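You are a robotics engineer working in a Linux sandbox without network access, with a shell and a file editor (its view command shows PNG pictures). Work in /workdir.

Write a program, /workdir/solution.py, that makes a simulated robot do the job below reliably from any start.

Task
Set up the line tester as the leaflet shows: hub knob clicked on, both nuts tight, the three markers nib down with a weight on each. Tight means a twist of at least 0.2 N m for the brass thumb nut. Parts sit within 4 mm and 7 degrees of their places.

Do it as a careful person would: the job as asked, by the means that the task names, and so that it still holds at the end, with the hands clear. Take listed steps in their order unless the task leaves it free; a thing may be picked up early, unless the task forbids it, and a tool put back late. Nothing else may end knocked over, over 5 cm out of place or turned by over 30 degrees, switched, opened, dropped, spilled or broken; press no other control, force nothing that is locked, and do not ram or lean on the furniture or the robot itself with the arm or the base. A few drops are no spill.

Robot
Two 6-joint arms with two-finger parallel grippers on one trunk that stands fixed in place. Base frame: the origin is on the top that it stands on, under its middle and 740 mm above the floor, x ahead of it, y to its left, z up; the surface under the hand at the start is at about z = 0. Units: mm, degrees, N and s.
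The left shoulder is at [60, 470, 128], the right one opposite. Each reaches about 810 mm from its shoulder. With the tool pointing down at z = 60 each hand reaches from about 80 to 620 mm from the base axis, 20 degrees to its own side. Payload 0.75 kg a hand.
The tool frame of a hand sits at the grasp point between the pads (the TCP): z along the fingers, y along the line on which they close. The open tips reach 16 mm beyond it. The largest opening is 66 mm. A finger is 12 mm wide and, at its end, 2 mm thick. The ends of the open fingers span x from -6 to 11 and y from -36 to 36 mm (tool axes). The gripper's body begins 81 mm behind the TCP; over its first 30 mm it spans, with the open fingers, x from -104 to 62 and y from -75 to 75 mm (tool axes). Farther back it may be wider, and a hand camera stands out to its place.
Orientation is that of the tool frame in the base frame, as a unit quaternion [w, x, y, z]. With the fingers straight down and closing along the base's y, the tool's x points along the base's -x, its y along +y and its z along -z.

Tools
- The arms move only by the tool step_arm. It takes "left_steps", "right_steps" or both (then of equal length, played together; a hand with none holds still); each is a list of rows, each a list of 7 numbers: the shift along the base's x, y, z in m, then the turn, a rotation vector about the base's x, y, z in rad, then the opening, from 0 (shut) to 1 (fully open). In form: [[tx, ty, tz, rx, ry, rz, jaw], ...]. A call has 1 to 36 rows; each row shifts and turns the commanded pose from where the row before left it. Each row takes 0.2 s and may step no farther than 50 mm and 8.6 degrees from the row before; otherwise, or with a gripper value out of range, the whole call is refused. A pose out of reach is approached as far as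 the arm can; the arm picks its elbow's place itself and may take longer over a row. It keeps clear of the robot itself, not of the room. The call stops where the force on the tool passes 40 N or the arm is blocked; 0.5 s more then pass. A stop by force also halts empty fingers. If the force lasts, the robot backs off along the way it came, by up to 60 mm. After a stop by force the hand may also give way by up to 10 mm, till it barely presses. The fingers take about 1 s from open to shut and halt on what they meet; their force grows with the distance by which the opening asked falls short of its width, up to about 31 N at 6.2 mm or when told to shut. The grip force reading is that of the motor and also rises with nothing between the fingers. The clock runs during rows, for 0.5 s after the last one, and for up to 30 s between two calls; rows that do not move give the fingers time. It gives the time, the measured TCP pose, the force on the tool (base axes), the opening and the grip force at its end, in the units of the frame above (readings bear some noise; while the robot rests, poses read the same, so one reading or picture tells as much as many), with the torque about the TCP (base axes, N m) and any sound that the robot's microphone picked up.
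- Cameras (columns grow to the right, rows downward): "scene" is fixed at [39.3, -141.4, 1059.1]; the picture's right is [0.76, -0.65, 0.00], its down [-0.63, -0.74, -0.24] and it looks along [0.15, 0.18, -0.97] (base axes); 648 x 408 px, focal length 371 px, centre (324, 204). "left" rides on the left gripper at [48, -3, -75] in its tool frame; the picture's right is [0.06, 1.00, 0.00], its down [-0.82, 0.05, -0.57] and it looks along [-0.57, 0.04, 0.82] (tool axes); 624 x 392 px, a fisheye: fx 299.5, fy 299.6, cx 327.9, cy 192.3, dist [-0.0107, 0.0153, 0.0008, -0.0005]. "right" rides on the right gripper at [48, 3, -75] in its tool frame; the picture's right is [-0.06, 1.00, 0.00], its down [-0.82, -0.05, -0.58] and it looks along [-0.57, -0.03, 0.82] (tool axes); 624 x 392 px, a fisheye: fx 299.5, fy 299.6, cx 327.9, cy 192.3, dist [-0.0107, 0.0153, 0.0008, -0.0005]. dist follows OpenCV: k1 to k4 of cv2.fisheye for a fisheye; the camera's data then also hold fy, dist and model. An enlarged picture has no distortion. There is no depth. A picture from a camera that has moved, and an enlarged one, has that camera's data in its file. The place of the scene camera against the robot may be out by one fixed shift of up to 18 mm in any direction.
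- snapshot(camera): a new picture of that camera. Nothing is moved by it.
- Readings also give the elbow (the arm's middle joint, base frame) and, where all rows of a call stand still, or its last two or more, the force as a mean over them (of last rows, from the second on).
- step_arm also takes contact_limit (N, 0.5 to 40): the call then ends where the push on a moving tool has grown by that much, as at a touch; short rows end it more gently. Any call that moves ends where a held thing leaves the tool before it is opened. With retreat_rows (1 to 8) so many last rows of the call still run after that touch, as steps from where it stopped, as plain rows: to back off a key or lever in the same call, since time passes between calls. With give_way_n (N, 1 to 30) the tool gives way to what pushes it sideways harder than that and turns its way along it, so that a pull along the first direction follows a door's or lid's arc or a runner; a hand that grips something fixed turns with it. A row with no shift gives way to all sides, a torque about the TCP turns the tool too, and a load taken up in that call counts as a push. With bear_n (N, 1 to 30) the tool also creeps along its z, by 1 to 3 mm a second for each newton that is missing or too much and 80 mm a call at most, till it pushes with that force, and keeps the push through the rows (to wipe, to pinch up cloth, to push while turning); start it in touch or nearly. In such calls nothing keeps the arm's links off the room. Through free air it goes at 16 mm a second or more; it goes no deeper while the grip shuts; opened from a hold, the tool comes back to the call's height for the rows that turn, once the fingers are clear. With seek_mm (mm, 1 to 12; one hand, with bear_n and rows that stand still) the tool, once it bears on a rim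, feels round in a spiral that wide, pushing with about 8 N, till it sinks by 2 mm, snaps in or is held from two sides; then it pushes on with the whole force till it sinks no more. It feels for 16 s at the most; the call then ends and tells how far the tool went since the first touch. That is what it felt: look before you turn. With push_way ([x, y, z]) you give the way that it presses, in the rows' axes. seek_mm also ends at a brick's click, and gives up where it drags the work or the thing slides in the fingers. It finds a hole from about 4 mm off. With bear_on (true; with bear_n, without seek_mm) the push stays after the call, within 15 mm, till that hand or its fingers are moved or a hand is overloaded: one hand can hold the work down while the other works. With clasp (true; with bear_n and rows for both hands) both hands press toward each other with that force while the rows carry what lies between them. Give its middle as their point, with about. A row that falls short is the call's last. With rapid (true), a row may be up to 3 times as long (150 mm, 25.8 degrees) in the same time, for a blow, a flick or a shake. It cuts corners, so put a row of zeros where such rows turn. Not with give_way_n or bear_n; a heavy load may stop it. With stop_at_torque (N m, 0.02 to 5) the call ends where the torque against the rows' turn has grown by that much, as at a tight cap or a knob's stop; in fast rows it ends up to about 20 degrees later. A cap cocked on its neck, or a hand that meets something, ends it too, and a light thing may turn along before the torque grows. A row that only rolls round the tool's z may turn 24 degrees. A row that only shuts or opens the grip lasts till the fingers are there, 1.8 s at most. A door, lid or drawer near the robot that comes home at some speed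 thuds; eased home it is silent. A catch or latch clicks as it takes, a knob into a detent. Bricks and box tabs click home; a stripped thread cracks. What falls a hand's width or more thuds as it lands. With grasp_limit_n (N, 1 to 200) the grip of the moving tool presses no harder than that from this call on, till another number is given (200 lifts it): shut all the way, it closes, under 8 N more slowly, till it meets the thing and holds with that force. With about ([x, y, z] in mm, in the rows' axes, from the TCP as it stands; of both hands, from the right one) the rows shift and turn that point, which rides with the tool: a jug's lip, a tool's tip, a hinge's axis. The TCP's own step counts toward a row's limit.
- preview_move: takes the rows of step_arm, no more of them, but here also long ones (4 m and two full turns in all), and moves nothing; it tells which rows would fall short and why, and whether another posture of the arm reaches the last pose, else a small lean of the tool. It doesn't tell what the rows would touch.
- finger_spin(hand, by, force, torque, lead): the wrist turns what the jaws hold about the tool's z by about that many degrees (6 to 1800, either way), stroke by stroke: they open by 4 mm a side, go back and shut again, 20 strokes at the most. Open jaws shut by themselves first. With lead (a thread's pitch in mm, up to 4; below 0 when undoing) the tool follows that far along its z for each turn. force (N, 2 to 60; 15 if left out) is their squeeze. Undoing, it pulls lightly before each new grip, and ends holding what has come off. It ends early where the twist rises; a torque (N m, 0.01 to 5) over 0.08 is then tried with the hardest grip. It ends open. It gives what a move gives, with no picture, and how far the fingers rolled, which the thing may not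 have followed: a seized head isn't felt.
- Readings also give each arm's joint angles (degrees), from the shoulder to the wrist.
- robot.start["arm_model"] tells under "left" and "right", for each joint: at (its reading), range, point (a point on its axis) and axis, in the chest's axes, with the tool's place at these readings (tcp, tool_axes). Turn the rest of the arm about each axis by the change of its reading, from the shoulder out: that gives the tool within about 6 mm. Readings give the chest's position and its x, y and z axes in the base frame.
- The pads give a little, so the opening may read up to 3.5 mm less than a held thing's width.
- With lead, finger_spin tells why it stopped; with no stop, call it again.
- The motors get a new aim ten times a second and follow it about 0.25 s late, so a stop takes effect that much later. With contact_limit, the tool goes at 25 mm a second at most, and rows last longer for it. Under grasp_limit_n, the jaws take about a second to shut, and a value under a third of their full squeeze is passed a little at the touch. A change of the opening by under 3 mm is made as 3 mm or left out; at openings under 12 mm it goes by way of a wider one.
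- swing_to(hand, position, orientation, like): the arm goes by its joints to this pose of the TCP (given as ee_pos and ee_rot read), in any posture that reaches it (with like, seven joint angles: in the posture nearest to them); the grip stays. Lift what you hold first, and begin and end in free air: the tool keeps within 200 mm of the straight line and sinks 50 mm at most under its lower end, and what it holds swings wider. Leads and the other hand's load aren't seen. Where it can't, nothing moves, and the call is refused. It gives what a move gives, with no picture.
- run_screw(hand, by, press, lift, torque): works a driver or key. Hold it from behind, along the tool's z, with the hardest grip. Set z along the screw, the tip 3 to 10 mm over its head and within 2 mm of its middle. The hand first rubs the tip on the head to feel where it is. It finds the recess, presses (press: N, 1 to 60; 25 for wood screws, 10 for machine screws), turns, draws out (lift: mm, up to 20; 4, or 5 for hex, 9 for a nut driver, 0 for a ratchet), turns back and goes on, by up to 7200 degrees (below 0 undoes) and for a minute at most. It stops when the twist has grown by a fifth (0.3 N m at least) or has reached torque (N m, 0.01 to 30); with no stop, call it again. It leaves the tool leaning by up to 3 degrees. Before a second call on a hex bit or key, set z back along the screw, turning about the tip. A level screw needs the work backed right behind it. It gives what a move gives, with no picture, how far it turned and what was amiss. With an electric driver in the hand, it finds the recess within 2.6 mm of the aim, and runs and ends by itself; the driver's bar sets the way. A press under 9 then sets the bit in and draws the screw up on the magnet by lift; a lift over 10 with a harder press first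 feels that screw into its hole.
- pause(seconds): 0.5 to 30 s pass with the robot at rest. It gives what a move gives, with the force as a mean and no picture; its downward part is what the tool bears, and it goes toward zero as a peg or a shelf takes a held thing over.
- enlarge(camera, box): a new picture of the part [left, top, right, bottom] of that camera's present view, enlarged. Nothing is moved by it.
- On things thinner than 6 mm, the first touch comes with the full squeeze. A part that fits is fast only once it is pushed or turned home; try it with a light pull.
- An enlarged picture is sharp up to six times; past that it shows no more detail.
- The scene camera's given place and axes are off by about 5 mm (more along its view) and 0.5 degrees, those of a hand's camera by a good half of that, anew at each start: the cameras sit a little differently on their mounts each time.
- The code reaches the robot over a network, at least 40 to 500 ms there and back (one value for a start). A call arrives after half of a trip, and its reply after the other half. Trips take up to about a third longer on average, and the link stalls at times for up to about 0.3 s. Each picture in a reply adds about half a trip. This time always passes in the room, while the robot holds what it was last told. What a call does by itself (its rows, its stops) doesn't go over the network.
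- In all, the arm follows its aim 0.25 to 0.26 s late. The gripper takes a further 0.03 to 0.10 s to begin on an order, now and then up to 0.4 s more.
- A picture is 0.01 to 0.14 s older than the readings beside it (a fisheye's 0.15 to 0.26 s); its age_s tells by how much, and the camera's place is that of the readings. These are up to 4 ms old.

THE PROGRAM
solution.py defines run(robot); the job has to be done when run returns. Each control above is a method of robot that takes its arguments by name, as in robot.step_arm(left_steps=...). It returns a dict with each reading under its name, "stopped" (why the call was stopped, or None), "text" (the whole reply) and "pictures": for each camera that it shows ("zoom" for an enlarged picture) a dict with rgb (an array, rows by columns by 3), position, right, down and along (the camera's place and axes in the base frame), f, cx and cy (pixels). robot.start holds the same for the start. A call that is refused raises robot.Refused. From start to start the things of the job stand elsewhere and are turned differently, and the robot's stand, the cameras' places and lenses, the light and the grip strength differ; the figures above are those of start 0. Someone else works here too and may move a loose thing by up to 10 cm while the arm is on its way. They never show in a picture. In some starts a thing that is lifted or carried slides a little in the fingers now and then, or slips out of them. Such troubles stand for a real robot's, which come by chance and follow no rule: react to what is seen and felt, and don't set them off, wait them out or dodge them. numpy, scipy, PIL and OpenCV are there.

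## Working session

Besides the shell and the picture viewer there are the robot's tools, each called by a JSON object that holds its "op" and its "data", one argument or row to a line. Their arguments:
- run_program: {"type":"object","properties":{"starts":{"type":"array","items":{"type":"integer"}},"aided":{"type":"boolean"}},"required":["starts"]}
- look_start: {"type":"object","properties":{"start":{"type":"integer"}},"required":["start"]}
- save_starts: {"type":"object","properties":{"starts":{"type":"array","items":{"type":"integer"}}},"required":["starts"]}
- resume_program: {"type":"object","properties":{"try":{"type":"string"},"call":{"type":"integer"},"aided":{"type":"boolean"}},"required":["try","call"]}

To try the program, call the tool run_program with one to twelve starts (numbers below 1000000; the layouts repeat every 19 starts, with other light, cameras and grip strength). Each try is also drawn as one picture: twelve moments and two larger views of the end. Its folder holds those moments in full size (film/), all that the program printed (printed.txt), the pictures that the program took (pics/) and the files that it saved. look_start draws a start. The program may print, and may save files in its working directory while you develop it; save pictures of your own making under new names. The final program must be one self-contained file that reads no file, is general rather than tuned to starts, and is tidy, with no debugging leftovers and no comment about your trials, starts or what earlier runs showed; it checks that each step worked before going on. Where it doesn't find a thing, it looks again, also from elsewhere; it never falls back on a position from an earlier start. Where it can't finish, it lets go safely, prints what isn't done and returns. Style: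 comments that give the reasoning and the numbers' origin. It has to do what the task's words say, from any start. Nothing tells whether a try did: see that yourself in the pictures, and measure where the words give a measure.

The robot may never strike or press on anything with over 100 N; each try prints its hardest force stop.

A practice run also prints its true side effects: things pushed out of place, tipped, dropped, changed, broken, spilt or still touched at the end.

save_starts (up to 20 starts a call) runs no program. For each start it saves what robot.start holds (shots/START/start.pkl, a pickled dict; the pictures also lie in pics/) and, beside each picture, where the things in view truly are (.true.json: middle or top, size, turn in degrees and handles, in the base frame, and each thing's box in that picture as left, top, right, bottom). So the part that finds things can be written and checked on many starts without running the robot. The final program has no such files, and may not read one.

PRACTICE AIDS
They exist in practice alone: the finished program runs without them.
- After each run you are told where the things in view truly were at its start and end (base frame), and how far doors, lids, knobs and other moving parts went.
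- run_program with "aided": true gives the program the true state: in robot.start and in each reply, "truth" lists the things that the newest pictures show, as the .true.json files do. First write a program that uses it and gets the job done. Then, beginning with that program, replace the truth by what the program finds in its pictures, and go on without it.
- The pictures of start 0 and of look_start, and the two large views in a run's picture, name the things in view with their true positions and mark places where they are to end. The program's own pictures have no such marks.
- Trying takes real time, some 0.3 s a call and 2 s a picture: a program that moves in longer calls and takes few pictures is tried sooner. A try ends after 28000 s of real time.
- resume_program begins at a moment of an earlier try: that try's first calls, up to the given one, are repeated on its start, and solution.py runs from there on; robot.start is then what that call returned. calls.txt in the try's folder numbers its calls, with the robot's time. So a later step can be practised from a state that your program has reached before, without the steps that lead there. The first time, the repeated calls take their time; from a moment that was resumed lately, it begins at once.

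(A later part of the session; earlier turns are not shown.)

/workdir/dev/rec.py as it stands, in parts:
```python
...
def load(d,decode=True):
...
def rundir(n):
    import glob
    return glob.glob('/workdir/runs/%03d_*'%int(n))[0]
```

```bash
cd /workdir && cat src/10_geometry.py src/20_vision.py
```

```text
import itertools

import cv2
import numpy as np
from scipy import ndimage
from scipy.spatial import ConvexHull
from scipy.spatial.transform import Rotation

# ---------------------------------------------------------------------------
# Poses and shapes. Lengths are in mm, angles in radians; a pose is a 4 x 4 matrix.
# ---------------------------------------------------------------------------

DEG = np.pi / 180
X, Y, Z = np.eye(3)


def unit(v):
    return v / (np.linalg.norm(v, axis=-1, keepdims=True) + 1e-12)


def length(v):
    return float(np.linalg.norm(v))


def rot(vector):
    return cv2.Rodrigues(np.asarray(vector, float))[0]


def rotvec(matrix):
    return Rotation.from_matrix(matrix).as_rotvec()


def pose(position=(0, 0, 0), axes=None):
    T = np.eye(4)
    T[:3, 3] = position
    if axes is not None:
        T[:3, :3] = axes
    return T


def shift(x=0, y=0, z=0):
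    return pose((x, y, z))


def turn(vector):
    return pose(axes=rot(vector))


def inv(T):
    return pose(-T[:3, :3].T @ T[:3, 3], T[:3, :3].T)


def apply(T, points):
    return np.asarray(points, float) @ T[:3, :3].T + T[:3, 3]


def twist(motion, about):
    """The rigid motion that turns by motion[3:] about a point and shifts by motion[:3]."""
    R = rot(motion[3:])
    return pose(about + motion[:3] - R @ about, R)


def difference(A, B):
    """Shift and rotation vector that lead from pose B to pose A."""
    return np.r_[A[:3, 3] - B[:3, 3], rotvec(A[:3, :3] @ B[:3, :3].T)]


def between(A, B, share):
    return twist(difference(B, A) * share, A[:3, 3]) @ A


def angle(a, b):
    return float(np.arccos(np.clip(unit(a) @ unit(b), -1, 1)))


def align(a, b):
    """The least rotation that takes direction a to direction b."""
    axis = np.cross(a, b)
    if length(axis) < 1e-9:
        axis = np.cross(a, X if abs(a[0]) < 0.9 else Y)
    return rot(unit(axis) * angle(a, b))


def circle(radius, z, count, at=(0, 0)):
    """Points and tangents of a level circle."""
    a = (np.arange(count) + 0.5) * 2 * np.pi / count
    c, s = np.cos(a), np.sin(a)
    return np.c_[at[0] + radius * c, at[1] + radius * s, np.full(count, z)], np.c_[-s, c, 0 * a]


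def line(a, b, step):
    """Points and tangents of a straight edge, without its very ends."""
    count = int(np.clip(length(b - a) / step, 1, 70))
    share = (np.arange(count)[:, None] + 0.7) / (count + 0.4)
    return a + share * (b - a), np.tile(unit(b - a), (count, 1))


def ring_count(radius, step):
    return int(np.clip(2 * np.pi * radius / step, 12, 120))


class Box:
    def __init__(self, low, high, seen=True):
        self.low, self.high, self.seen = np.array(low, float), np.array(high, float), seen
        self.hulls = [np.array(list(itertools.product(*zip(low, high))), float)]

    def edges(self, eye, step):
        """The rim of the top face; the foot lies in its own shadow and is left out."""
        if not self.seen:
            return []
        (x0, y0, _), (x1, y1, z) = self.low, self.high
        corners = np.array([[x0, y0, z], [x1, y0, z], [x1, y1, z], [x0, y1, z]])
        return [line(corners[k - 1], corners[k], step) for k in range(4)]

    def distance(self, points):
        beyond = np.maximum(self.low - points, points - self.high)
        return np.linalg.norm(np.maximum(beyond, 0), axis=1) + np.minimum(beyond.max(1), 0)


class Drum:
    """An upright cylinder whose rims may be bevelled."""

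    def __init__(self, radius, foot, top, bevel=(0, 0), at=(0, 0), seen=True, foot_seen=True):
        self.radius, self.foot, self.top, self.bevel = radius, foot, top, bevel
        self.at, self.seen, self.foot_seen = np.array(at, float), seen, foot_seen
        self.hulls = [np.vstack([circle(radius - 0.1, z, 14, at)[0]
                                 for z in (foot + bevel[0], top - bevel[1])])]

    def edges(self, eye, step):
        """Rims that border a face turned to the eye, and the two lines of the outline."""
        if not self.seen:
            return []
        r, found = self.radius, []
        ends = [(self.top, 1, self.bevel[1])] + [(self.foot, -1, self.bevel[0])] * self.foot_seen
        for z, up, bevel in ends:
            rims = [(r, z, (0, up), (1, 0))] if not bevel else [
                (r - bevel, z, (0, up), (1, up)), (r, z - up * bevel, (1, up), (1, 0))]
            for radius, height, *normals in rims:
                points, tangents = circle(radius, height, ring_count(radius, step), self.at)
                sight = eye - points
                outward = sight[:, 0] * tangents[:, 1] - sight[:, 1] * tangents[:, 0]
                shown = np.any([a * outward + b * sight[:, 2] > 0 for a, b in normals], axis=0)
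                found.append((points[shown], tangents[shown]))
        toward = eye[:2] - self.at
        if length(toward) > 1.1 * r:
            for side in (-1, 1):
                a = np.arctan2(toward[1], toward[0]) + side * np.arccos(r / length(toward))
                xy = self.at + r * np.array([np.cos(a), np.sin(a)])
                found.append(line(np.r_[xy, self.foot + self.bevel[0]], np.r_[xy, self.top - self.bevel[1]],
                                  step * length(eye - np.r_[xy, self.top]) / length(toward)))
        return found

    def distance(self, points):
        out = np.hypot(*(points[:, :2] - self.at).T) - self.radius
        over = np.maximum(self.foot - points[:, 2], points[:, 2] - self.top)
        return np.hypot(np.maximum(out, 0), np.maximum(over, 0)) + np.minimum(np.maximum(out, over), 0)


class Mark:
    """A circle on a face that looks up (1) or down (-1): a hole's mouth, or a printed dot."""

    hulls = []

    def __init__(self, radius, z, up=1, bevel=0, at=(0, 0)):
        self.radius, self.z, self.up, self.bevel, self.at = radius, z, up, bevel, np.array(at, float)

    def edges(self, eye, step):
        steep = unit(eye - np.r_[self.at, self.z])[2] * self.up
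        count = ring_count(self.radius, step)
        found = [circle(self.radius + self.bevel, self.z, count, self.at)] if steep > 0.15 else []
        # The inner rim of a 45 degree bevel shows all round only from more than 45 degrees.
        if self.bevel and steep > 0.72:
            found.append(circle(self.radius, self.z - self.up * self.bevel, count, self.at))
        return found


class Body:
    """A rigid thing: its shapes in its own frame, and where it is believed to be."""

    def __init__(self, shapes, T=None):
        self.shapes, self.T = shapes, np.eye(4) if T is None else T
        self.solids = [shape for shape in shapes if shape.hulls]
        self.planes = [np.unique(ConvexHull(shape.hulls[0]).equations.round(5), axis=0) for shape in self.solids]
        self.size = max(np.linalg.norm(shape.hulls[0], axis=1).max() for shape in self.solids)

    def edges(self, view, spacing=7):
        """Points on the edges that face the camera, some pixels apart, and their tangents."""
        eye = apply(inv(self.T), view.eye)
        step = max(length(eye), 60) * spacing / view.f
        points, tangents = [np.zeros((0, 3))], [np.zeros((0, 3))]
        for shape in self.shapes:
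            found = shape.edges(eye, step)
            if found:
                p, t = map(np.vstack, zip(*found))
                free = np.ones(len(p), bool)
                for solid, planes in zip(self.solids, self.planes):
                    if solid is not shape:
                        free &= ~blocked(planes, p, eye, 0.3 if shape.hulls else 3)
                points.append(p[free])
                tangents.append(t[free])
        return apply(self.T, np.vstack(points)), np.vstack(tangents) @ self.T[:3, :3].T

    def hides(self, points, eye, margin=0):
        back = inv(self.T)
        points, eye = apply(back, points), apply(back, eye)
        return np.any([blocked(planes - [0, 0, 0, margin], points, eye, 0.5 + 2 * margin)
                       for planes in self.planes], axis=0)

    def distance(self, points):
        local = apply(inv(self.T), points)
        return np.min([shape.distance(local) for shape in self.solids], axis=0)


def blocked(planes, points, eye, skip):
    """Whether a convex solid stands between each point and the eye, the first mm left aside."""
    sight = eye - points
    reach = np.linalg.norm(sight, axis=1)
    slope = (sight / reach[:, None]) @ planes[:, :3].T
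    slope[np.abs(slope) < 1e-9] = 1e-9
    cut = -(points @ planes[:, :3].T + planes[:, 3]) / slope
    enters = np.where(slope < 0, cut, skip).max(1, initial=skip)
    leaves = np.minimum(np.where(slope > 0, cut, 1e9).min(1, initial=1e9), reach)
    return leaves > enters + 0.2
# ---------------------------------------------------------------------------
# Seeing: the known shapes are laid over the edges in a picture.
# ---------------------------------------------------------------------------

class View:
    """An enlarged (undistorted) picture and the pose of the camera that took it."""

    def __init__(self, picture):
        self.rgb = np.asarray(picture['rgb'], np.float32)
        # The square root evens out the contrast of dark and bright things.
        self.tone = cv2.GaussianBlur(np.sqrt(self.rgb / np.percentile(self.rgb, 70)) * 100, (0, 0), 0.6)
        self.tone = self.tone.astype(np.float32)
        axes = np.c_[picture['right'], picture['down'], picture['along']]
        self.T = pose(picture['position'], rot(rotvec(axes)))
        self.f = picture['f']
        self.centre = np.array([picture['cx'], picture['cy']]) - 0.5
        self.size = np.array(self.rgb.shape[1::-1])
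        self.grain = max(0.12, float(np.median(np.abs(self.tone[:, 2:] - self.tone[:, :-2]))) / 2)
        self.screens = []  # parts of the robot that are in this picture

    @property
    def eye(self):
        return self.T[:3, 3]

    def project(self, points):
        local = (points - self.eye) @ self.T[:3, :3]
        return self.f * local[..., :2] / np.maximum(local[..., 2:], 1e-3) + self.centre

    def ray(self, pixels):
        flat = (np.asarray(pixels, float) - self.centre) / self.f
        return unit(np.concatenate([flat, np.ones_like(flat[..., :1])], -1) @ self.T[:3, :3].T)

    def inside(self, pixels, border=3):
        return np.all((pixels > border) & (pixels < self.size - 1 - border), axis=-1)

    def shows(self, points, others=(), margin=0.0, border=3):
        """Which points are in the picture, and not behind the robot or other things."""
        shown = self.inside(self.project(points), border)
        for body in [*self.screens, *others]:
            index = np.flatnonzero(shown)
            rays, middle = unit(points[index] - self.eye), body.T[:3, 3] - self.eye
            index = index[np.linalg.norm(np.cross(rays, middle), axis=1) < body.size + margin]
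            if len(index):
                shown[index] = ~body.hides(points[index], self.eye, margin)
        return shown

    def normals(self, points, tangents):
        pixels = self.project(points)
        along = unit(self.project(points + 0.1 * tangents) - pixels)
        return pixels, along[..., ::-1] * [1, -1]

    def contrast(self, pixels, normals, reach):
        """Strength of the colour step across each edge, at each pixel up to reach from it."""
        across = np.arange(-reach - 1, reach + 2)[None, :, None] * normals[:, None]
        along = (normals[:, ::-1] * [1, -1])[:, None]
        tone = sum(sample(self.tone, pixels[:, None] + across + k * along) for k in (-2, -1, 0, 1, 2)) / 5
        return np.sqrt(np.mean((tone[:, 2:] - tone[:, :-2]) ** 2, axis=2)) / 2

    def edges_near(self, pixels, normals, reach):
        """Offsets (pixels) of the steps across each edge, and how sure each is (0 to 1)."""
        step = self.contrast(pixels, normals, reach + 3)
        before, here, after = step[:, 2:-4], step[:, 3:-3], step[:, 4:-2]
        peak = (here > before) & (here >= after)
        offset = np.arange(-reach, reach + 1) + np.clip(
            0.5 * (after - before) / (2 * here - before - after + 1e-6), -0.5, 0.5)
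        # A true edge is sharp; shadows and shading fall off over more than three pixels.
        sharp = np.maximum(here - 0.8 * np.minimum(step[:, :-6], step[:, 6:]) - self.grain, 0)
        return offset, peak * sharp ** 2 / (sharp ** 2 + (0.35 + self.grain) ** 2)


def sample(image, pixels):
    pixels = np.clip(pixels, -9, 9999).astype(np.float32)
    return cv2.remap(image, pixels[..., 0], pixels[..., 1], cv2.INTER_LINEAR, borderMode=cv2.BORDER_REPLICATE)


def visible_edges(view, bodies, others=(), spacing=7, margin=0.0):
    points, tangents = [np.zeros((0, 3))], [np.zeros((0, 3))]
    for body in bodies:
        p, t = body.edges(view, spacing)
        shown = view.shows(p, [b for b in (*bodies, *others) if b is not body], margin)
        points.append(p[shown])
        tangents.append(t[shown])
    return np.vstack(points), np.vstack(tangents)


class Fit:
    """The rigid motion that lays edges onto pictures.

    sights: (view, points, tangents) for each picture. freedom: one row (shift, turn about the
    point) for each way in which they may move, as long as the expected error. Every step near an
    edge draws on it, weighted by a bell whose width shrinks from blur to one pixel.
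    """

    def __init__(self, sights, freedom, about, blur=4.0):
        freedom = np.array(freedom, float).reshape(-1, 6)
        sights = [sight for sight in sights if len(sight[1])]
        self.amount, self.count = np.zeros(len(freedom)), sum(len(s[1]) for s in sights)
        self.motion, self.share, self.hits = np.eye(4), 0.0, np.zeros(0)
        information = np.eye(len(freedom))
        while sights:
            rates, offsets, sure = self.measure(sights, freedom, about, int(2.5 * blur) + 2)
            change = np.zeros(len(freedom))
            for _ in range(4):
                miss = offsets - (rates @ change)[:, None]
                pull = sure * np.exp(-0.5 * (miss / blur) ** 2)
                pull /= pull.sum(1, keepdims=True) + 0.15
                # Neighbouring points err alike, so each counts as good to 1.5 bell widths only.
                weight = 1 / (1.5 * blur) ** 2
                information = weight * (rates.T * pull.sum(1)) @ rates + np.eye(len(freedom))
                change += np.linalg.solve(
                    information, weight * rates.T @ (pull * miss).sum(1) - self.amount - change)
            self.amount += change
            self.motion = twist(self.amount @ freedom, about)
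            if blur <= 0.8:
                self.hits = (sure * np.exp(-0.5 * (miss / 1.1) ** 4)).max(1)
                self.share = float(self.hits.mean())
                break
            blur = max(0.8, blur * 0.62)
        self.spread = freedom.T @ np.linalg.inv(information) @ freedom  # covariance of shift and turn

    def measure(self, sights, freedom, about, reach):
        rates, offsets, sure = [], [], []
        for view, points, tangents in sights:
            moved = apply(self.motion, points)
            pixels, normals = view.normals(moved, tangents @ self.motion[:3, :3].T)
            local = (moved - view.eye) @ view.T[:3, :3]
            depth = np.maximum(local[:, 2:], 5)
            lean = (normals * local[:, :2]).sum(1, keepdims=True) / depth
            gain = (np.c_[normals, -lean] * view.f / depth) @ view.T[:3, :3].T
            rates.append(np.c_[gain, np.cross(moved - apply(self.motion, about), gain)] @ freedom.T)
            found = view.edges_near(pixels, normals, reach)
            offsets.append(found[0])
            sure.append(found[1] * view.inside(pixels)[:, None])
        return np.vstack(rates), np.vstack(offsets), np.vstack(sure)


def freedom(shifts=(), turns=()):
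    return np.array([np.r_[s, 0, 0, 0] for s in shifts] + [np.r_[0, 0, 0, t] for t in turns], float)


def any_way(mm, degrees):
    return freedom(np.eye(3) * mm, np.eye(3) * degrees * DEG)


def edge_maps(view, width):
    """For eight directions, how near each pixel is to an edge across that direction."""
    dx, dy = (cv2.Sobel(view.tone, cv2.CV_32F, *order) / 8 for order in ((1, 0), (0, 1)))
    xx, xy, yy = (cv2.GaussianBlur(m.mean(2), (0, 0), 0.7) for m in (dx * dx, dx * dy, dy * dy))
    power = np.hypot(xx - yy, 2 * xy)
    sure = power / (power + (0.6 + 2 * view.grain) ** 2)
    twice = np.arctan2(2 * xy, xx - yy)
    maps = []
    for k in range(8):
        one = (sure * np.maximum(np.cos(twice - k * np.pi / 4), 0) ** 4).astype(np.float32)
        one = cv2.dilate(one, np.ones((2 * int(width / 2) + 1,) * 2, np.uint8))
        maps.append(cv2.GaussianBlur(one, (0, 0), max(0.4, width / 2)))
    return np.array(maps)


def edge_scores(view, maps, pixels, normals):
    """How well edges at these pixels agree with the picture; 0 outside of it."""
    way = np.round(np.arctan2(normals[..., 1], normals[..., 0]) * 8 / np.pi).astype(int) % 8
    spot = np.round(np.clip(pixels, 0, view.size - 1)).astype(int)
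    return maps[way, spot[..., 1], spot[..., 0]] * view.inside(pixels)


def search_turn(view, points, tangents, degrees, keep=4):
    """Turns of the scene about the camera, up to so many degrees, under which its edges fit best."""
    step = max(4.0 / view.f, degrees * DEG / 12)
    maps = edge_maps(view, step * view.f * 1.3)
    pick = np.linspace(0, len(points) - 1, min(len(points), 250)).astype(int)
    sight, normals = points[pick] - view.eye, view.normals(points[pick], tangents[pick])[1]
    fine, coarse = (np.arange(-int(degrees * DEG / s), int(degrees * DEG / s) + 1) * s for s in (step, 1.5 * step))
    grid = np.stack(np.meshgrid(coarse, fine, fine, indexing='ij'), -1)[..., ::-1]
    grid = grid @ align(Z, unit(sight).mean(0)).T
    score = np.zeros(grid.shape[:3])
    for k, layer in enumerate(grid):
        turned = sight @ Rotation.from_rotvec(layer.reshape(-1, 3)).as_matrix().transpose(0, 2, 1)
        score[k] = edge_scores(view, maps, view.project(turned + view.eye), normals).mean(1).reshape(score.shape[1:])
    peaks = np.argwhere(score == ndimage.maximum_filter(score, 3))
    peaks = sorted(map(tuple, peaks), key=lambda index: -score[index])[:keep]
    return [twist(np.r_[0, 0, 0, grid[index]], view.eye) for index in peaks]
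```

```bash
cd /workdir && cat src/30_kit.py src/40_arm.py dev/rec.py dev/lib.py dev/show.py solution.py
```

```text
BOARD_TOP, PLATE_TOP = 9, 21
POST_Y, POST_TOP, SPINDLE_TOP = 114, 109, 41
DOT_X, HOLE_Y = -86, (74, 34, -55)
def board_shapes(): return [Box((-180, -380, 0), (140, 380, BOARD_TOP))]
def plate_shapes():
    return ([Box((-95, -135, BOARD_TOP), (95, 135, PLATE_TOP)), Drum(4, PLATE_TOP, SPINDLE_TOP, (0, 1.2), foot_seen=False)]
            + [Drum(4, PLATE_TOP, POST_TOP, (0, 0.8), (0, y), foot_seen=False) for y in (-POST_Y, POST_Y)]
            + [Mark(5.4, PLATE_TOP, at=(DOT_X, y)) for y in HOLE_Y])
# ---------------------------------------------------------------------------
# The arm: kinematics, what its readings truly mean, and its moves.
# ---------------------------------------------------------------------------

UPPER_ARM, FOREARM, HAND = np.array([59.55, 0, 300]), 300.0, 199.7  # from robot.start['arm_model']
OPEN = 66.0


def ry(a):
    c, s = np.cos(a), np.sin(a)
    return np.array([[c, 0, s], [0, 1, 0], [-s, 0, c]])


def rz(a):
    c, s = np.cos(a), np.sin(a)
    return np.array([[c, -s, 0], [s, c, 0], [0, 0, 1]])


class Kinematics:
    """Waist, shoulder, elbow, forearm roll, wrist pitch and tool roll, signed as on the right arm."""

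    def __init__(self, start, side):
        model = start['arm_model'][side]
        self.shoulder = np.round(np.add(start['chest position'], model['point'][1]))
        self.signs = np.array([1, 0, 0, 1, 0, 1]) * (np.sign(model['axis'][0][2]) - 1) + 1
        self.limits = np.sort(np.delete(model['range'], 2, axis=0) * self.signs[:, None]) * DEG

    def from_reading(self, degrees):
        return np.delete(degrees, 2) * self.signs * DEG

    def to_reading(self, q):
        return np.insert(q * self.signs / DEG, 2, 0).tolist()

    def chain(self, q, longer=(0, 0)):
        """Elbow, wrist and tool pose."""
        R = rz(q[0]) @ ry(q[1])
        elbow = self.shoulder + R @ (UPPER_ARM + longer[0] * Z)
        R = R @ ry(q[2])
        wrist = elbow + R[:, 2] * (FOREARM + longer[1])
        R = R @ rz(q[3]) @ ry(q[4]) @ rz(q[5])
        return elbow, wrist, pose(wrist + R[:, 2] * HAND, R)

    def forward(self, q):
        return self.chain(q)[2]

    def inverse(self, T, near=None, bend=1):
        """Joint angles for a tool pose, or None out of reach: next to near, else with that wrist bend."""
        wrist = T[:3, 3] - T[:3, 2] * HAND - self.shoulder
        upper, crook = np.hypot(UPPER_ARM[0], UPPER_ARM[2]), np.arctan2(UPPER_ARM[0], UPPER_ARM[2])
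        cosine = (wrist @ wrist - upper ** 2 - FOREARM ** 2) / (2 * upper * FOREARM)
        if abs(cosine) > 1:
            return None
        waist, elbow = np.arctan2(wrist[1], wrist[0]), np.arccos(cosine)
        lean = (np.arctan2(np.hypot(wrist[0], wrist[1]), wrist[2])
                - np.arctan2(FOREARM * np.sin(elbow), upper + FOREARM * cosine))
        M = (rz(waist) @ ry(lean + elbow)).T @ T[:3, :3]
        s = bend if near is None else (1 if near[4] >= 0 else -1)
        q = np.array([waist, lean - crook, elbow + crook, np.arctan2(s * M[1, 2], s * M[0, 2]),
                      s * np.arccos(np.clip(M[2, 2], -1, 1)), np.arctan2(s * M[2, 1], -s * M[2, 0])])
        return q if near is None else near + (q - near + np.pi) % (2 * np.pi) - np.pi

    def room(self, q):
        """Degrees to the nearest joint stop, to a straight elbow or to a straight wrist."""
        if q is None:
            return -99.0
        stops = min((q - self.limits[:, 0]).min(), (self.limits[:, 1] - q).min())
        return min(stops / DEG, (q[2] / DEG - 24) * 0.6, abs(q[4]) / DEG - 14)


class Calibration:
    """Where the tool truly is for a given reading: a Kalman filter fed by the hand's camera.

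    The state: six joint offsets, the sag of shoulder, elbow and wrist, two link lengths, the
    arm's place against the tester, the tool's seat on the wrist, and a local rest that is
    forgotten as the arm moves on.
    """

    LOCAL = np.r_[[0.7] * 3, [0.15 * DEG] * 3]
    DOUBT = np.r_[[2.5 * DEG] * 6, [0.7 * DEG] * 3, 3, 3, 12, 12, 2, [1] * 3, [0.4 * DEG] * 3, LOCAL]

    def __init__(self, kinematics):
        self.kinematics, self.where = kinematics, None
        self.state, self.covariance = np.zeros(len(self.DOUBT)), np.diag(self.DOUBT ** 2)

    def true_pose(self, q, state=None):
        s = self.state if state is None else state
        sag = s[6:9] * [np.sin(q[1] + 0.2) + 0.6 * np.sin(q[1] + q[2]), np.sin(q[1] + q[2]),
                        np.cos(q[1] + q[2]) * np.sin(q[4]) + np.sin(q[1] + q[2]) * np.cos(q[3]) * np.cos(q[4])]
        T = self.kinematics.chain(q + s[:6] + [0, sag[0], sag[1], 0, sag[2], 0], s[9:11])[2]
        T = pose(s[11:14]) @ T @ pose(s[14:17], rot(s[17:20]))
        return twist(s[20:], T[:3, 3]) @ T

    def joints_for(self, T, near=None, bend=1):
        """The joint readings at which the tool truly has this pose."""
        aim = T
        for _ in range(4):
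            q = self.kinematics.inverse(aim, near, bend)
            if q is None:
                return None
            aim = aim @ inv(self.true_pose(q)) @ T
        return self.kinematics.inverse(aim, q)

    def move_to(self, q):
        kept = 1.0 if self.where is None else np.exp(-length((q - self.where) * [1, 1, 1, 0.5, 0.5, 0.3]) / 0.6)
        scale = np.r_[np.ones(20), np.full(6, kept)]
        self.state, self.where = self.state * scale, q
        self.covariance = self.covariance * np.outer(scale, scale)
        self.covariance[20:, 20:] += np.diag(self.LOCAL ** 2) * (1.03 - kept ** 2)

    def rates(self, q):
        T = self.true_pose(q)
        return np.array([difference(self.true_pose(q, self.state + step), T) / step.max()
                         for step in np.diag(self.DOUBT * 1e-3)]).T

    def doubt(self, q):
        """The expected error of the tool's pose, as the freedom of a fit."""
        H = self.rates(q)
        return np.linalg.cholesky(H @ self.covariance @ H.T).T

    def learn(self, q, seen, spread):
        before = self.state
        spread = spread + np.diag(np.r_[[0.1] * 3, [0.02 * DEG] * 3] ** 2)
        for _ in range(3):
            H = self.rates(q)
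            gain = self.covariance @ H.T @ np.linalg.inv(H @ self.covariance @ H.T + spread)
            self.state = before + gain @ (difference(seen, self.true_pose(q)) + H @ (self.state - before))
        rest = np.eye(len(before)) - gain @ H
        self.covariance = rest @ self.covariance @ rest.T + gain @ spread @ gain.T


class Lens:
    """Turns a wanted field of view into the box that enlarge takes."""

    def __init__(self, picture):
        self.focal = np.array([picture['f'], picture.get('fy', picture['f'])])
        self.centre = np.array([picture['cx'], picture['cy']])
        self.size = np.array(np.shape(picture['rgb'])[1::-1])
        self.fisheye = picture.get('model') == 'fisheye'

    def box(self, direction, half):
        """A flat box about a direction in the camera's axes; the picture comes back taller."""
        middle = direction[:2] / max(direction[2], 0.2 * length(direction))
        flat = middle + np.array([[-half, 0], [0, 0], [half, 0]])
        if self.fisheye:
            radius = np.linalg.norm(flat, axis=1, keepdims=True) + 1e-9
            flat = flat * np.arctan(radius) / radius
        pixels = flat * self.focal + self.centre
        row = np.clip((pixels[:, 1].min() + pixels[:, 1].max()) / 2, 1, self.size[1] - 1)
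        left = np.clip(pixels[0, 0], 0, self.size[0] - 40)
        right = np.clip(pixels[2, 0], left + 40, self.size[0])
        return [int(round(v)) for v in (left, row - 1, right, row + 1)]
"""dev only: records every call and reply into log.pkl (stream of pickles)"""
import pickle, time, cv2, numpy as np
class Rec:
    def __init__(s, robot):
        s._r=robot; s.Refused=robot.Refused; s.start=robot.start; s._f=open('log.pkl','wb'); s.n=0
        s._put('start',{},robot.start,0)
    def _put(s,name,k,r,dt):
        if isinstance(r,dict):
            r=dict(r); r['pictures']={c:{**p,'rgb':cv2.imencode('.png',np.ascontiguousarray(p['rgb']),[cv2.IMWRITE_PNG_COMPRESSION,1])[1]} for c,p in r.get('pictures',{}).items()}
        pickle.dump((name,k,r,dt),s._f); s._f.flush()
    def note(s,tag,obj):
        pickle.dump(('note',tag,obj,0),s._f); s._f.flush()
    def __getattr__(s,name):
        fn=getattr(s._r,name)
        def f(**k):
            t=time.time()
            try: r=fn(**k)
            except s.Refused as e:
                s.n+=1; s._put(name,k,'REFUSED '+str(e),0); raise
            s.n+=1; s._put(name,k,r,time.time()-t); return r
        return f
def load(d,decode=True):
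    out=[]
    with open(d+'/log.pkl','rb') as f:
        while True:
            try: e=pickle.load(f)
            except (EOFError,pickle.UnpicklingError): break
            if decode and e[0]!='note' and isinstance(e[2],dict):
                for p in e[2]['pictures'].values(): p['rgb']=cv2.imdecode(p['rgb'],1)
            out.append(e)
    return out
def dec(p):
    return p if p['rgb'].ndim==3 else {**p,'rgb':cv2.imdecode(p['rgb'],1)}
def last(k=1):
    import glob
    return sorted(glob.glob('/workdir/runs/*'))[-k]
def rundir(n):
    import glob
    return glob.glob('/workdir/runs/%03d_*'%int(n))[0]
"""dev: load the src pieces into one namespace"""
import glob,sys
sys.path.insert(0,'/workdir/dev')
from rec import *
from mont import mont
for _f in sorted(glob.glob('/workdir/src/*.py')):
    exec(compile(open(_f).read(),_f,'exec'))
np.set_printoptions(precision=2,suppress=True,linewidth=200)
def draw(view,points=None,hits=None,scale=1,g=0.7,text=''):
    im=np.clip(255*(view.rgb[...,::-1]/np.percentile(view.rgb,99.5))**g,0,255).astype(np.uint8)
    im=cv2.resize(im,None,fx=scale,fy=scale,interpolation=cv2.INTER_CUBIC if scale>=1 else cv2.INTER_AREA)
    if points is not None and len(points):
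        for k,p in enumerate(np.clip((view.project(points)+.5)*scale-.5,-99,9999)):
            c=(0,255,0) if hits is None or hits[k]>0.4 else (0,0,255)
            cv2.circle(im,(int(round(p[0]*16)),int(round(p[1]*16))),12,c,-1,cv2.LINE_AA,4)
    cv2.putText(im,text,(4,14),0,0.5,(0,255,255),1)
    return im
def save(ims,cols=3): mont(ims,min(cols,len(ims)),'/workdir/tmp/m.png')
"""show.py RUN cols scale gamma idx... : montage of logged pictures -> tmp/m.png"""
import sys; sys.path.insert(0,'/workdir/dev')
from rec import *; from mont import mont
def gam(im,g): return (255*(im/255.)**g).astype(np.uint8)
if __name__=='__main__':
    L=load(rundir(sys.argv[1]),False); ims=[]; sc=float(sys.argv[3])
    for a in sys.argv[5:]:
        p=dec(list(L[int(a)][2]['pictures'].values())[0]); im=gam(p['rgb'][...,::-1],float(sys.argv[4])).copy()
        im=cv2.resize(im,None,fx=sc,fy=sc,interpolation=cv2.INTER_AREA if sc<1 else cv2.INTER_CUBIC)
        cv2.putText(im,a,(4,14),0,0.5,(0,255,255),1); ims.append(im)
    mont(ims,int(sys.argv[2]),'/workdir/tmp/m.png')
import sys; sys.path.insert(0,'/workdir/dev'); sys.path.insert(0,'/workdir/tmp')
from geo0 import *
import kin0
def run(robot):
    rb=Rec(robot); D=pickle.load(open('/workdir/tmp/D4.pkl','rb')); cal={}; C={}; arm={}; lens={}
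    for h,off in (('left',(-.24,1.9,1.44)),('right',(1.47,-.43,1.73))):
        K=Kinematics(robot.start,h); cal[h]=Calibration(K); arm[h]=kin0.A(rb,h); lens[h]=Lens(robot.start['pictures'][h])
        Cs=[inv(d[3])@d[1] for d in D[h]]; c=pose(np.mean([c[:3,3] for c in Cs],0),Rotation.from_matrix([c[:3,:3] for c in Cs]).mean().as_matrix()); C[h]=(c,c@shift(*off))
        for d in D[h][:24]:
            q=K.inverse(d[1]@inv(c)); cal[h].move_to(q); cal[h].learn(q,d[2]@inv(C[h][1]),np.diag([.5]*3+[.002]*3)**2)
    def go(h,T,bend=1):
        q=cal[h].joints_for(T,bend=bend); K=cal[h].kinematics
        if K.room(q)<0: print('no',h,T[:3,3],q); return False
        A=K.forward(q); arm[h].p,arm[h].R=A[:3,3],A[:3,:3]
        try: rb.swing_to(hand=h,position=A[:3,3].tolist(),orientation=kin0.Rquat(A[:3,:3]),like=K.to_reading(q))
        except rb.Refused as e: print(e); return False
        r=rb.pause(seconds=.5); arm[h].q=K.from_reading(r[h+'_joint angles']); return True
    def shot(h,tag,P=None,mm=None):
        K=cal[h].kinematics; cam=cal[h].true_pose(arm[h].q)@C[h][1]
        if P is None: box=[120,0,530,200]
        else: d=apply(inv(cam),P); box=lens[h].box(d,max(mm/d[2],0.16))
        v=View(rb.enlarge(camera=h,box=box)['pictures']['zoom']); q=K.inverse(v.T@inv(C[h][0]),arm[h].q)
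        rb.note(tag,(h,cal[h].true_pose(q)@C[h][1],cal['right'].true_pose(arm['right'].q),P))
    def aimcam(h,P,el,dist,daz=0):
        K=cal[h].kinematics; az=np.arctan2(*(np.array(P)-K.shoulder)[1::-1])+daz*DEG
        R=rz(az)@ry((90+el+12)*DEG)@rz(np.pi*.9) if False else rz(az)@ry((90+el+8)*DEG)
        eye=np.array(P)-dist*(rz(az)@ry((90+el)*DEG))[:,2]
        return pose(eye-R@C[h][1][:3,3],R)
    go('right',pose((330,-80,230),kin0.DOWN))
    go('left',pose((300,130,290),rz(-1.3)@ry(110*DEG)))
    for yaw in (0,90,160):
        go('right',pose((330,-80,230),rz(yaw*DEG)@kin0.DOWN)); shot('left','grip',(330,-80,330),170); shot('left','grip',(330,-80,250),60)
        if yaw==90:
            arm['right'].jaw=0.1; arm['right'].go(arm['right'].p); shot('left','grip',(330,-80,330),170); shot('left','grip',(330,-80,250),60); arm['right'].jaw=1; arm['right'].go(arm['right'].p)
    go('left',pose((330,400,290),kin0.DOWN))
    for h,lst in (('right',[('spindle',(359,-30,31)),('post',(359,-144,95)),('ring',(315,-200,13)),('bush',(232,-262,23)),('sleeve',(282,-300,45)),('nut',(345,-394,17)),('knob',(214,-375,21)),('lsleeve',(416,-440,10)),('peg',(409,-300,40)),('hole',(209,-114,31))]),('left',[('hub',(395,296,28)),('lweight',(277,369,12)),('weight',(194,328,20)),('marker',(268,305,140)),('block',(268,305,64))])):
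        for tag,P in lst:
            for el,dist,daz in ((75,215 if P[2]<60 else 170,0),(45,290 if P[2]<60 else 200,25 if h=='right' else -25)):
                if h=='left' and P[2]<100: dist+=80
                if go(h,aimcam(h,P,el,dist,daz)): shot(h,'wide'); shot(h,tag,P,25)
        go(h,pose((330,400*(1 if h=='left' else -1),290),kin0.DOWN))
```

View /workdir/start0/pics/000_scene.png

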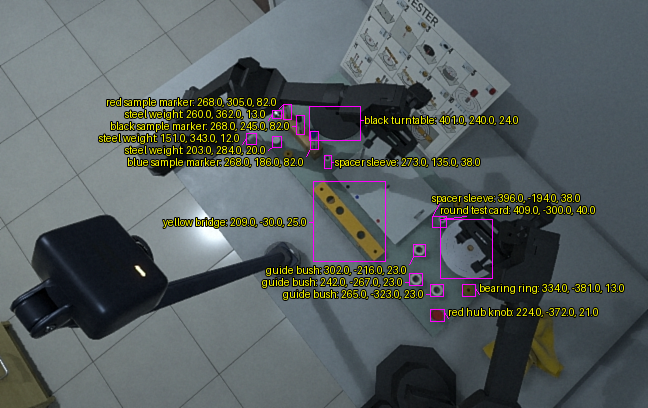

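```bash
cd /workdir && cat tmp/geo0.py tmp/f1.py dev/kin0.py; ls runs/*/pics | head -50; ls shots/5 shots/5/pics; cat shots/5/pics/*scene*.true.json | head -c 5000
```

```text
import sys; sys.path.insert(0,'/workdir/dev')
from lib import *
G=dict(pz=19,px0=-95,px1=95,py=135,bx0=-181,bx1=139,by0=-380,by1=380,post=115,pr=4,pt=105,pb=1,sr=4,st=39,sb=1,dx=-86,d1=74,d2=34,d3=-55,dr=5.5,brx=-150,bry=0,h1=74,h2=34,h3=-55,hr=12.3,hb=1,er=4.7,eb=1,cx=50,cy=-270,kx=-91,ky=275,kl=76,kw=16,kz=69)
def world(g):
    g=type('g',(),g); T=shift(359,-30,0)
    return [Body([Box((g.bx0,g.by0,0),(g.bx1,g.by1,9))],T),
      Body([Box((g.px0,-g.py,9),(g.px1,g.py,g.pz)),Drum(g.sr,g.pz,g.st,(0,g.sb),foot_seen=False)]+[Drum(g.pr,g.pz,g.pt,(0,g.pb),(0,s*g.post),foot_seen=False) for s in(-1,1)]+[Mark(g.dr,g.pz,at=(g.dx,d)) for d in (g.d1,g.d2,g.d3)],T),
      Body([Box((-20,-130,19),(20,130,31))]+[Mark(g.hr,31,1,g.hb,(0,y)) for y in (g.h1,g.h2,g.h3)]+[Mark(g.er,31,1,g.eb,(0,y)) for y in (-g.post,g.post)],T@shift(g.brx,g.bry)),
      Body([Drum(80,39,41,foot_seen=False)],T@shift(g.cx,g.cy)),
      Body([Box((-g.kw,-g.kl,9),(g.kw,g.kl,g.kz))],T@shift(g.kx,g.ky))]
def vis(v,W):
    p,t=visible_edges(v,W)
    if hasattr(v,'mask'):
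        u=np.round(v.project(p)).astype(int); k=~v.mask[u[:,1],u[:,0]]; p,t=p[k],t[k]
    return p,t
if __name__=='__main__':
    L=load(rundir(4),False); W=world(G); out={}; ims=[]
    import time
    for h in ('right','left'):
        idx=[i for i,e in enumerate(L) if e[0]=='enlarge' and e[1]=={'camera':h,'box':[120,0,530,200]}]
        st=np.array([dec(L[i][2]['pictures']['zoom'])['rgb'].mean(2) for i in idx[:23]])
        mask=ndimage.binary_dilation(np.percentile(st,70,axis=0)<45,iterations=4); out[h]=mask
        for i in idx:
            t0=time.time()
            v=View(dec(L[i][2]['pictures']['zoom'])); v.mask=mask; T0=v.T.copy(); best=None
            for M in search_turn(v,*vis(v,W),7,3):
                v.T=inv(M)@T0
                for bl in (7,2):
                    p,t=vis(v,W); F=Fit([(v,p,t)],any_way(15,3),v.eye.copy(),bl); v.T=inv(F.motion)@v.T
                if best is None or F.share>best[0].share: best=F,v.T,p
            F,v.T,p=best; out[i]=(h,T0,v.T,F.share)
            if idx.index(i)<23 and idx.index(i)%2==0: print(i,difference(v.T,T0)*[1,1,1,57.3,57.3,57.3],'%.2f %d'%(F.share,F.count),np.sqrt(np.diag(F.spread))[:3],round(time.time()-t0,1))
            if idx.index(i) in (0,5,12): ims.append(draw(v,p,F.hits))
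    pickle.dump(out,open('tmp/loc4.pkl','wb')); save(ims)
from geo0 import *
from ba import ba
import kin0
class Wire:
    hulls=[]
    def __init__(s,segs): s.segs=np.array(segs,float)
    def edges(s,eye,step): return [line(a,b,1.5) for a,b in s.segs]
L=load(rundir(4),False); D=pickle.load(open('tmp/D4.pkl','rb'))
for h,off,idx in (('right',(1.47,-.43,1.73),(13,15,17)),('left',(-.24,1.9,1.44),(221,223,225))):
    Cs=[inv(d[3])@d[1] for d in D[h]]; c=pose(np.mean([c[:3,3] for c in Cs],0),Rotation.from_matrix([c[:3,:3] for c in Cs]).mean().as_matrix())@shift(*off)
    V=[]
    for k,i in enumerate(idx):
        v=View(dec(L[i][2]['pictures']['zoom'])); v.T=shift(0,1000*k,0)@c; v.k=k; v.w=L[i-1][2][h+'_grip_width']; V.append(v)
    def W(g):
        g=type('g',(),g); out=[]
        for v in V:
            segs=[]
            for s in (-1,1):
                y=v.w/2+g.dw; m=np.array([1,s,1]); A=np.array([g.xa,y,g.z]); B=np.array([g.xb,y,g.z]); O=A+[0,g.t,0]
                segs+=[(A*m,B*m),(B*m,(B+[g.bx,g.by,-20])*m),(O*m,(O+[g.ax,g.ay,-20])*m),(A*m,O*m)]
            out.append(Body([Wire(segs),Box((0,0,-300),(1,1,-299),seen=False)],shift(0,1000*v.k+g.y,0)))
        return out
    g=dict(dw=0,xa=8.2,xb=-1.8,z=15.9,t=1.7,bx=-6.8,by=.9,ax=3.2,ay=7.2,y=0)
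    vv=lambda v,W: visible_edges(v,[W[v.k]])
    g=ba(V,W,g,list(g),vv,blurs=(8,6,4,3,2,1.5,1,.8,.7),camprior=(.001,.0001),prior=2)
# sag
for h in ('right','left'):
  E=[];Q=[];S=[]
  for run in (4,6):
    L=load(rundir(run),False); qp=None; ok=True
    for i,(name,k,r,dt) in enumerate(L):
        if not isinstance(r,dict) : continue
        if name=='swing_to' and k['hand']==h: p=np.array(k['position']); R=kin0.quatR(k['orientation']); r=L[i+1][2]; qb=qp
        elif name=='step_arm' and h+'_steps' in k and run==4:
            if 'out of reach' in r['text']: break
            if len(k[h+'_steps'])<3: continue
            for row in k[h+'_steps'][:-5]: qb=kin0.ik(h,p,R); p=p+np.array(row[:3])*1000; R=rot(row[3:6])@R
        else: continue
        qc=kin0.ik(h,p,R); qm=kin0.ik(h,np.array(r[h+'_ee_pos']),kin0.quatR(r[h+'_ee_rot']))
        if qp is not None: E.append(qm-qc); Q.append(qc); S.append(np.sign(qc-qb)*(abs(qc-qb)>(.01 if run==4 else .05)))
        qp=qc
  E,Q,S=map(np.array,(E,Q,S)); q=Q.T
  G=[0*q[0],np.sin(q[1]+.2)+.6*np.sin(q[1]+q[2]),np.sin(q[1]+q[2]),0*q[0],np.sin(q[1]+q[2]+q[4]),0*q[0]]
  for j in range(6):
    k=S[:,j]!=0; A=np.c_[G[j],S[:,j],np.ones(len(E))][k]; x=np.linalg.lstsq(A,E[k,j]/DEG,rcond=None)[0]; print(h,j,x,np.std(A@x-E[k,j]/DEG).round(2),k.sum())
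import numpy as np
from scipy.spatial.transform import Rotation as Ro
def Rz(a): c,s=np.cos(a),np.sin(a); return np.array([[c,-s,0],[s,c,0],[0,0,1.]])
def Ry(a): c,s=np.cos(a),np.sin(a); return np.array([[c,0,s],[0,1.,0],[-s,0,c]])
def Rx(a): c,s=np.cos(a),np.sin(a); return np.array([[1.,0,0],[0,c,-s],[0,s,c]])
SH={'left':np.array([60,470,128.]),'right':np.array([60,-470,128.])}
def fk(h,q):
    R=Rz(q[0])@Ry(q[1]); p=SH[h]+R@[59.55,0,300]; R=R@Ry(q[2]); p=p+R@[0,0,300]; R=R@Rz(q[3])@Ry(q[4])@Rz(q[5])
    return p+R@[0,0,199.7],R
def ik(h,p,R):
    w=p-R[:,2]*199.7-SH[h]; a=np.arctan2(w[1],w[0]); r=np.hypot(*w[:2]); d=np.linalg.norm(w)
    L1=np.hypot(59.55,300); o=np.arctan2(59.55,300)
    e=np.arccos(np.clip((d*d-L1*L1-9e4)/(600*L1),-1,1))
    s=np.arctan2(r,w[2])-np.arctan2(300*np.sin(e),L1+300*np.cos(e))
    M=(Rz(a)@Ry(s+e)).T@R
    return np.array([a,s-o,e+o,np.arctan2(M[1,2],M[0,2]),np.arccos(M[2,2]),np.arctan2(M[2,1],-M[2,0])])
def quatR(q): return Ro.from_quat(q,scalar_first=True).as_matrix()
def Rquat(R): return Ro.from_matrix(R).as_quat(scalar_first=True).tolist()
DOWN=np.diag([-1.,1,-1])
class A:
    def __init__(s,rb,h): s.rb=rb; s.h=h; s.jaw=1
    def swing(s,p,R):
        s.p=np.array(p,float); s.R=R; return s.rb.swing_to(hand=s.h,position=list(map(float,p)),orientation=Rquat(R))
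    def go(s,p,R=None,still=0,mm=30,**k):
        R=s.R if R is None else R
        d=np.array(p,float)-s.p; w=Ro.from_matrix(R@s.R.T).as_rotvec()
        n=int(max(1,np.ceil(np.linalg.norm(d)/mm),np.ceil(np.linalg.norm(w)/0.14)))
        rows=[[*map(float,d/n/1000),*map(float,w/n),s.jaw]]*n+[[0,0,0,0,0,0,s.jaw]]*still
        s.p=np.array(p,float); s.R=R
        return s.rb.step_arm(**{s.h+'_steps':rows},**k)
runs/002_start5/pics:
000_left.json
000_left.png
000_right.json
000_right.png
000_scene.json
000_scene.png
001_zoom.json
001_zoom.png
002_zoom.json
002_zoom.png
003_zoom.json
003_zoom.png
004_zoom.json
004_zoom.png
005_zoom.json
005_zoom.png
006_zoom.json
006_zoom.png
007_zoom.json
007_zoom.png
008_zoom.json
008_zoom.png
009_zoom.json
009_zoom.png
011_zoom.json
011_zoom.png
012_zoom.json
012_zoom.png
013_zoom.json
013_zoom.png
014_zoom.json
014_zoom.png
015_zoom.json
015_zoom.png
016_zoom.json
016_zoom.png
017_zoom.json
017_zoom.png
018_zoom.json
018_zoom.png
019_zoom.json
019_zoom.png

runs/003_start5/pics:
000_left.json
000_left.png
000_right.json
000_right.png
000_scene.json
shots/5:
pics
start.pkl

shots/5/pics:
000_left.json
000_left.png
000_left.true.json
000_right.json
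000_right.png
000_right.true.json
000_scene.json
000_scene.png
000_scene.true.json
{"time_s": 0.0, "things": [{"name": "bearing ring", "centre": [315.0, -200.0, 13.0], "size": [32.0, 32.0, 8.0], "yaw": 172.0, "tilt": 0, "foot_top_z": [9.0, 17.0], "box": [396, 204, 409, 216]}, {"name": "black turntable", "centre": [395.0, 296.0, 24.0], "size": [170.0, 170.0, 30.0], "yaw": 90.0, "tilt": 0, "foot_top_z": [9.0, 39.0], "box": [185, 158, 248, 216]}, {"name": "round test card", "centre": [409.0, -300.0, 40.0], "size": [160.0, 160.0, 2.0], "yaw": -90.0, "tilt": 0, "foot_top_z": [39.0, 41.0], "box": [409, 147, 469, 201]}, {"name": "spacer sleeve", "centre": [282.0, -300.0, 38.0], "size": [20.0, 20.0, 58.0], "yaw": 73.0, "tilt": 0, "foot_top_z": [9.0, 67.0], "box": [438, 209, 450, 225]}, {"name": "spacer sleeve", "centre": [416.0, -440.0, 10.0], "size": [20.0, 20.0, 58.0], "yaw": -1.0, "tilt": 90, "foot_top_z": [-4.0, 24.0], "box": [477, 171, 500, 179]}, {"name": "yellow bridge", "centre": [209.0, -30.0, 25.0], "size": [260.0, 40.0, 12.0], "yaw": -90.0, "tilt": 0, "foot_top_z": [19.0, 31.0], "box": [288, 239, 391, 257]}, {"name": "guide bush", "centre": [214.0, -205.0, 23.0], "size": [30.0, 30.0, 28.0], "yaw": -90.0, "tilt": 0, "foot_top_z": [9.0, 37.0], "box": [402, 237, 415, 251]}, {"name": "black sample marker", "centre": [268.0, 245.0, 82.0], "size": [16.0, 16.0, 138.0], "yaw": -90.0, "tilt": 179, "foot_top_z": [13.0, 151.0], "box": [221, 206, 234, 225]}, {"name": "steel weight", "centre": [485.0, 136.0, 20.0], "size": [25.0, 25.0, 22.0], "yaw": -100.0, "tilt": 0, "foot_top_z": [9.0, 31.0], "box": [272, 149, 281, 160]}, {"name": "guide bush", "centre": [321.0, -254.0, 23.0], "size": [30.0, 30.0, 28.0], "yaw": -161.0, "tilt": 0, "foot_top_z": [9.0, 37.0], "box": [418, 199, 430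, 212]}, {"name": "blue sample marker", "centre": [268.0, 186.0, 82.0], "size": [16.0, 16.0, 138.0], "yaw": -90.0, "tilt": 179, "foot_top_z": [13.0, 151.0], "box": [246, 205, 257, 225]}, {"name": "steel weight", "centre": [277.0, 369.0, 12.0], "size": [25.0, 25.0, 22.0], "yaw": -3.0, "tilt": 90, "foot_top_z": [-2.0, 27.0], "box": [181, 222, 192, 232]}, {"name": "guide bush", "centre": [232.0, -262.0, 23.0], "size": [30.0, 30.0, 28.0], "yaw": 26.0, "tilt": 0, "foot_top_z": [9.0, 37.0], "box": [424, 230, 437, 244]}, {"name": "red sample marker", "centre": [268.0, 305.0, 82.0], "size": [16.0, 16.0, 138.0], "yaw": -90.0, "tilt": 179, "foot_top_z": [13.0, 151.0], "box": [196, 206, 210, 226]}, {"name": "steel weight", "centre": [194.0, 328.0, 20.0], "size": [25.0, 25.0, 22.0], "yaw": 135.0, "tilt": 0, "foot_top_z": [9.0, 31.0], "box": [193, 250, 204, 262]}, {"name": "red hub knob", "centre": [214.0, -375.0, 21.0], "size": [28.0, 28.0, 24.0], "yaw": -90.0, "tilt": 0, "foot_top_z": [9.0, 33.0], "box": [468, 237, 481, 251]}]}
```

```bash
cd /workdir && python -c "
import sys; sys.path.insert(0,'dev')
from rec import *
L=load(rundir(6),False)
print([(i-1,e[1]) for i,e in enumerate(L) if e[0]=='note'])
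"
python - <<'E'
import json,glob
for s in range(19):
    th={}
    for f in glob.glob(f'/workdir/shots/{s}/pics/*.true.json'):
        for t in json.load(open(f))['things']: th[(t['name'],tuple(t['centre']))]=t
    out=[]
    for (n,c),t in sorted(th.items()):
        if any(k in n for k in('marker','bridge','card')): continue
        out.append('%s(%d,%d,%d%s)'%(n.split()[-1][:4],*c,'' if t['tilt']==0 else ' t%d y%d'%(t['tilt'],t['yaw'])))
    print(s,' '.join(out))
E
```

```text
[(7, 'grip'), (9, 'grip'), (13, 'grip'), (15, 'grip'), (18, 'grip'), (20, 'grip'), (25, 'grip'), (27, 'grip'), (33, 'wide'), (35, 'spindle'), (39, 'wide'), (41, 'spindle'), (45, 'wide'), (47, 'post'), (51, 'wide'), (53, 'post'), (57, 'wide'), (59, 'ring'), (63, 'wide'), (65, 'ring'), (69, 'wide'), (71, 'bush'), (75, 'wide'), (77, 'bush'), (81, 'wide'), (83, 'sleeve'), (87, 'wide'), (89, 'sleeve'), (93, 'wide'), (95, 'nut'), (99, 'wide'), (101, 'nut'), (105, 'wide'), (107, 'knob'), (112, 'wide'), (114, 'lsleeve'), (118, 'wide'), (120, 'lsleeve'), (124, 'wide'), (126, 'peg'), (130, 'wide'), (132, 'peg'), (136, 'wide'), (138, 'hole'), (142, 'wide'), (144, 'hole'), (150, 'wide'), (152, 'hub'), (156, 'wide'), (158, 'hub'), (162, 'wide'), (164, 'lweight'), (168, 'wide'), (170, 'lweight'), (174, 'wide'), (176, 'weight'), (180, 'wide'), (182, 'weight'), (186, 'wide'), (188, 'marker'), (192, 'wide'), (194, 'marker'), (198, 'wide'), (200, 'block'), (204, 'wide'), (206, 'block')]
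0 ring(334,-381,13) turn(401,240,24) bush(242,-267,23) bush(265,-323,23) bush(302,-216,23) knob(224,-372,21) slee(273,135,38) slee(396,-194,38) weig(151,343,12 t90 y-88) weig(203,284,20) weig(260,362,13 t90 y178)
1 ring(320,-419,10 t23 y-15) turn(401,240,24) bush(187,-228,23) bush(244,-323,23) bush(418,-397,23) knob(227,-401,21) slee(273,-235,38) slee(487,-32,38) weig(201,144,20) weig(213,291,20) weig(396,396,11)
2 ring(268,-309,13) turn(401,240,24) bush(103,-222,14 t180 y-95) bush(257,-390,23) bush(362,-213,23) knob(214,-375,21) slee(301,-228,38) slee(371,-439,10 t90 y-2) weig(179,368,12 t90 y-155) weig(210,198,20) weig(245,343,20)
3 ring(508,-143,10 t22 y-84) turn(401,240,24) bush(214,-262,23) bush(224,-313,23) bush(570,-222,14 t180 y78) knob(283,-379,21) slee(230,-442,10 t90 y-175) slee(279,-205,38) weig(207,374,12 t90 y-6) weig(216,218,20) weig(274,346,20)
4 ring(324,-126,13) turn(398,427,24) bush(199,-226,23) bush(216,-130,23) bush(300,-380,14 t180 y124) knob(196,-288,21) slee(292,228,38) slee(448,-91,38) weig(199,416,20) weig(204,277,20) weig(313,270,20)
5 ring(315,-200,13) turn(395,296,24) bush(214,-205,23) bush(232,-262,23) bush(321,-254,23) knob(214,-375,21) slee(282,-300,38) slee(416,-440,10 t90 y-1) weig(194,328,20) weig(277,369,12 t90 y-3) weig(485,136,20)
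6 ring(307,-301,13) turn(397,398,24) bush(214,-162,23) bush(217,-229,23) bush(553,-1,14 t180 y76) knob(356,-287,21) slee(295,-120,38) slee(532,-76,10 t90 y92) weig(195,296,20) weig(203,356,20) weig(278,234,20)
7 
8 ring(503,-127,11 t31 y-85) turn(401,340,24) bush(216,-222,23) bush(216,-140,23) bush(344,-361,14 t180 y-106) knob(214,-275,21) slee(266,-256,38) slee(336,-94,38) weig(199,319,20) weig(200,477,12 t90 y170) weig(357,476,12 t88 y175)
9 ring(338,-123,13) turn(401,340,24) bush(190,-307,23) bush(214,-162,23) bush(476,-118,23) knob(412,-341,14 t90 y-12) slee(285,-97,38) slee(537,-61,10 t90 y-79) weig(215,444,20) weig(231,336,20) weig(231,391,20)
10 ring(315,-414,11 t31 y74) turn(412,326,24) bush(109,-223,14 t180 y71) bush(232,-278,23) bush(482,-209,23) knob(381,-393,21) slee(218,-331,38) slee(265,-393,38) weig(170,358,15 t24 y109) weig(369,147,20) weig(483,105,20)
11 ring(276,-249,13) turn(401,240,24) bush(222,-347,23) bush(333,-202,23) bush(404,-201,23) knob(374,-390,21) slee(281,-202,38) slee(496,6,38) weig(213,272,20) weig(270,377,12 t90 y-175) weig(336,373,12 t90 y-176)
12 ring(174,-217,11 t29 y-69) turn(407,255,24) bush(187,-334,23) bush(285,-218,23) bush(334,-207,23) knob(296,-277,21) slee(224,-423,29) slee(325,-440,10 t90 y-1) weig(207,322,20) weig(214,184,20) weig(277,148,20)
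13 ring(420,-399,13) turn(398,265,24) bush(203,-202,23) bush(211,-405,23) bush(324,-367,23) knob(261,-338,21) slee(280,-423,29) slee(291,-197,38) weig(211,185,20) weig(211,245,20) weig(211,305,20)
14 ring(390,-406,13) turn(419,279,24) bush(183,-241,23) bush(330,-360,23) bush(400,-198,23) knob(233,-313,21) slee(279,-333,38) slee(484,-23,38) weig(211,245,20) weig(227,343,20) weig(284,133,20)
15 ring(279,-275,13) turn(401,340,24) bush(214,-219,23) bush(214,-105,23) bush(326,-259,23) knob(186,-322,17 t25 y-65) slee(266,-210,38) slee(408,-323,29) weig(211,285,20) weig(211,345,20) weig(299,477,13 t90 y-178)
16 ring(299,-307,13) turn(378,312,24) bush(230,-102,23) bush(239,-306,23) bush(320,-112,23) knob(188,-305,21) slee(137,-103,10 t90 y88) slee(255,-189,38) weig(211,345,20) weig(218,424,20) weig(345,466,12 t90 y-178)
17 ring(299,-215,13) turn(401,340,24) bush(183,-105,23) bush(200,-360,14 t180 y46) bush(232,-165,23) knob(364,-301,21) slee(235,-226,38) slee(279,-162,38) weig(197,387,20) weig(233,324,20) weig(251,474,12 t90 y173)
18 ring(306,-302,13) turn(401,340,24) bush(202,-114,23) bush(248,-222,23) bush(345,-104,23) knob(194,-323,16 t25 y-11) slee(407,-305,38) slee(492,137,38) weig(208,311,20) weig(256,239,20) weig(489,211,20)
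```

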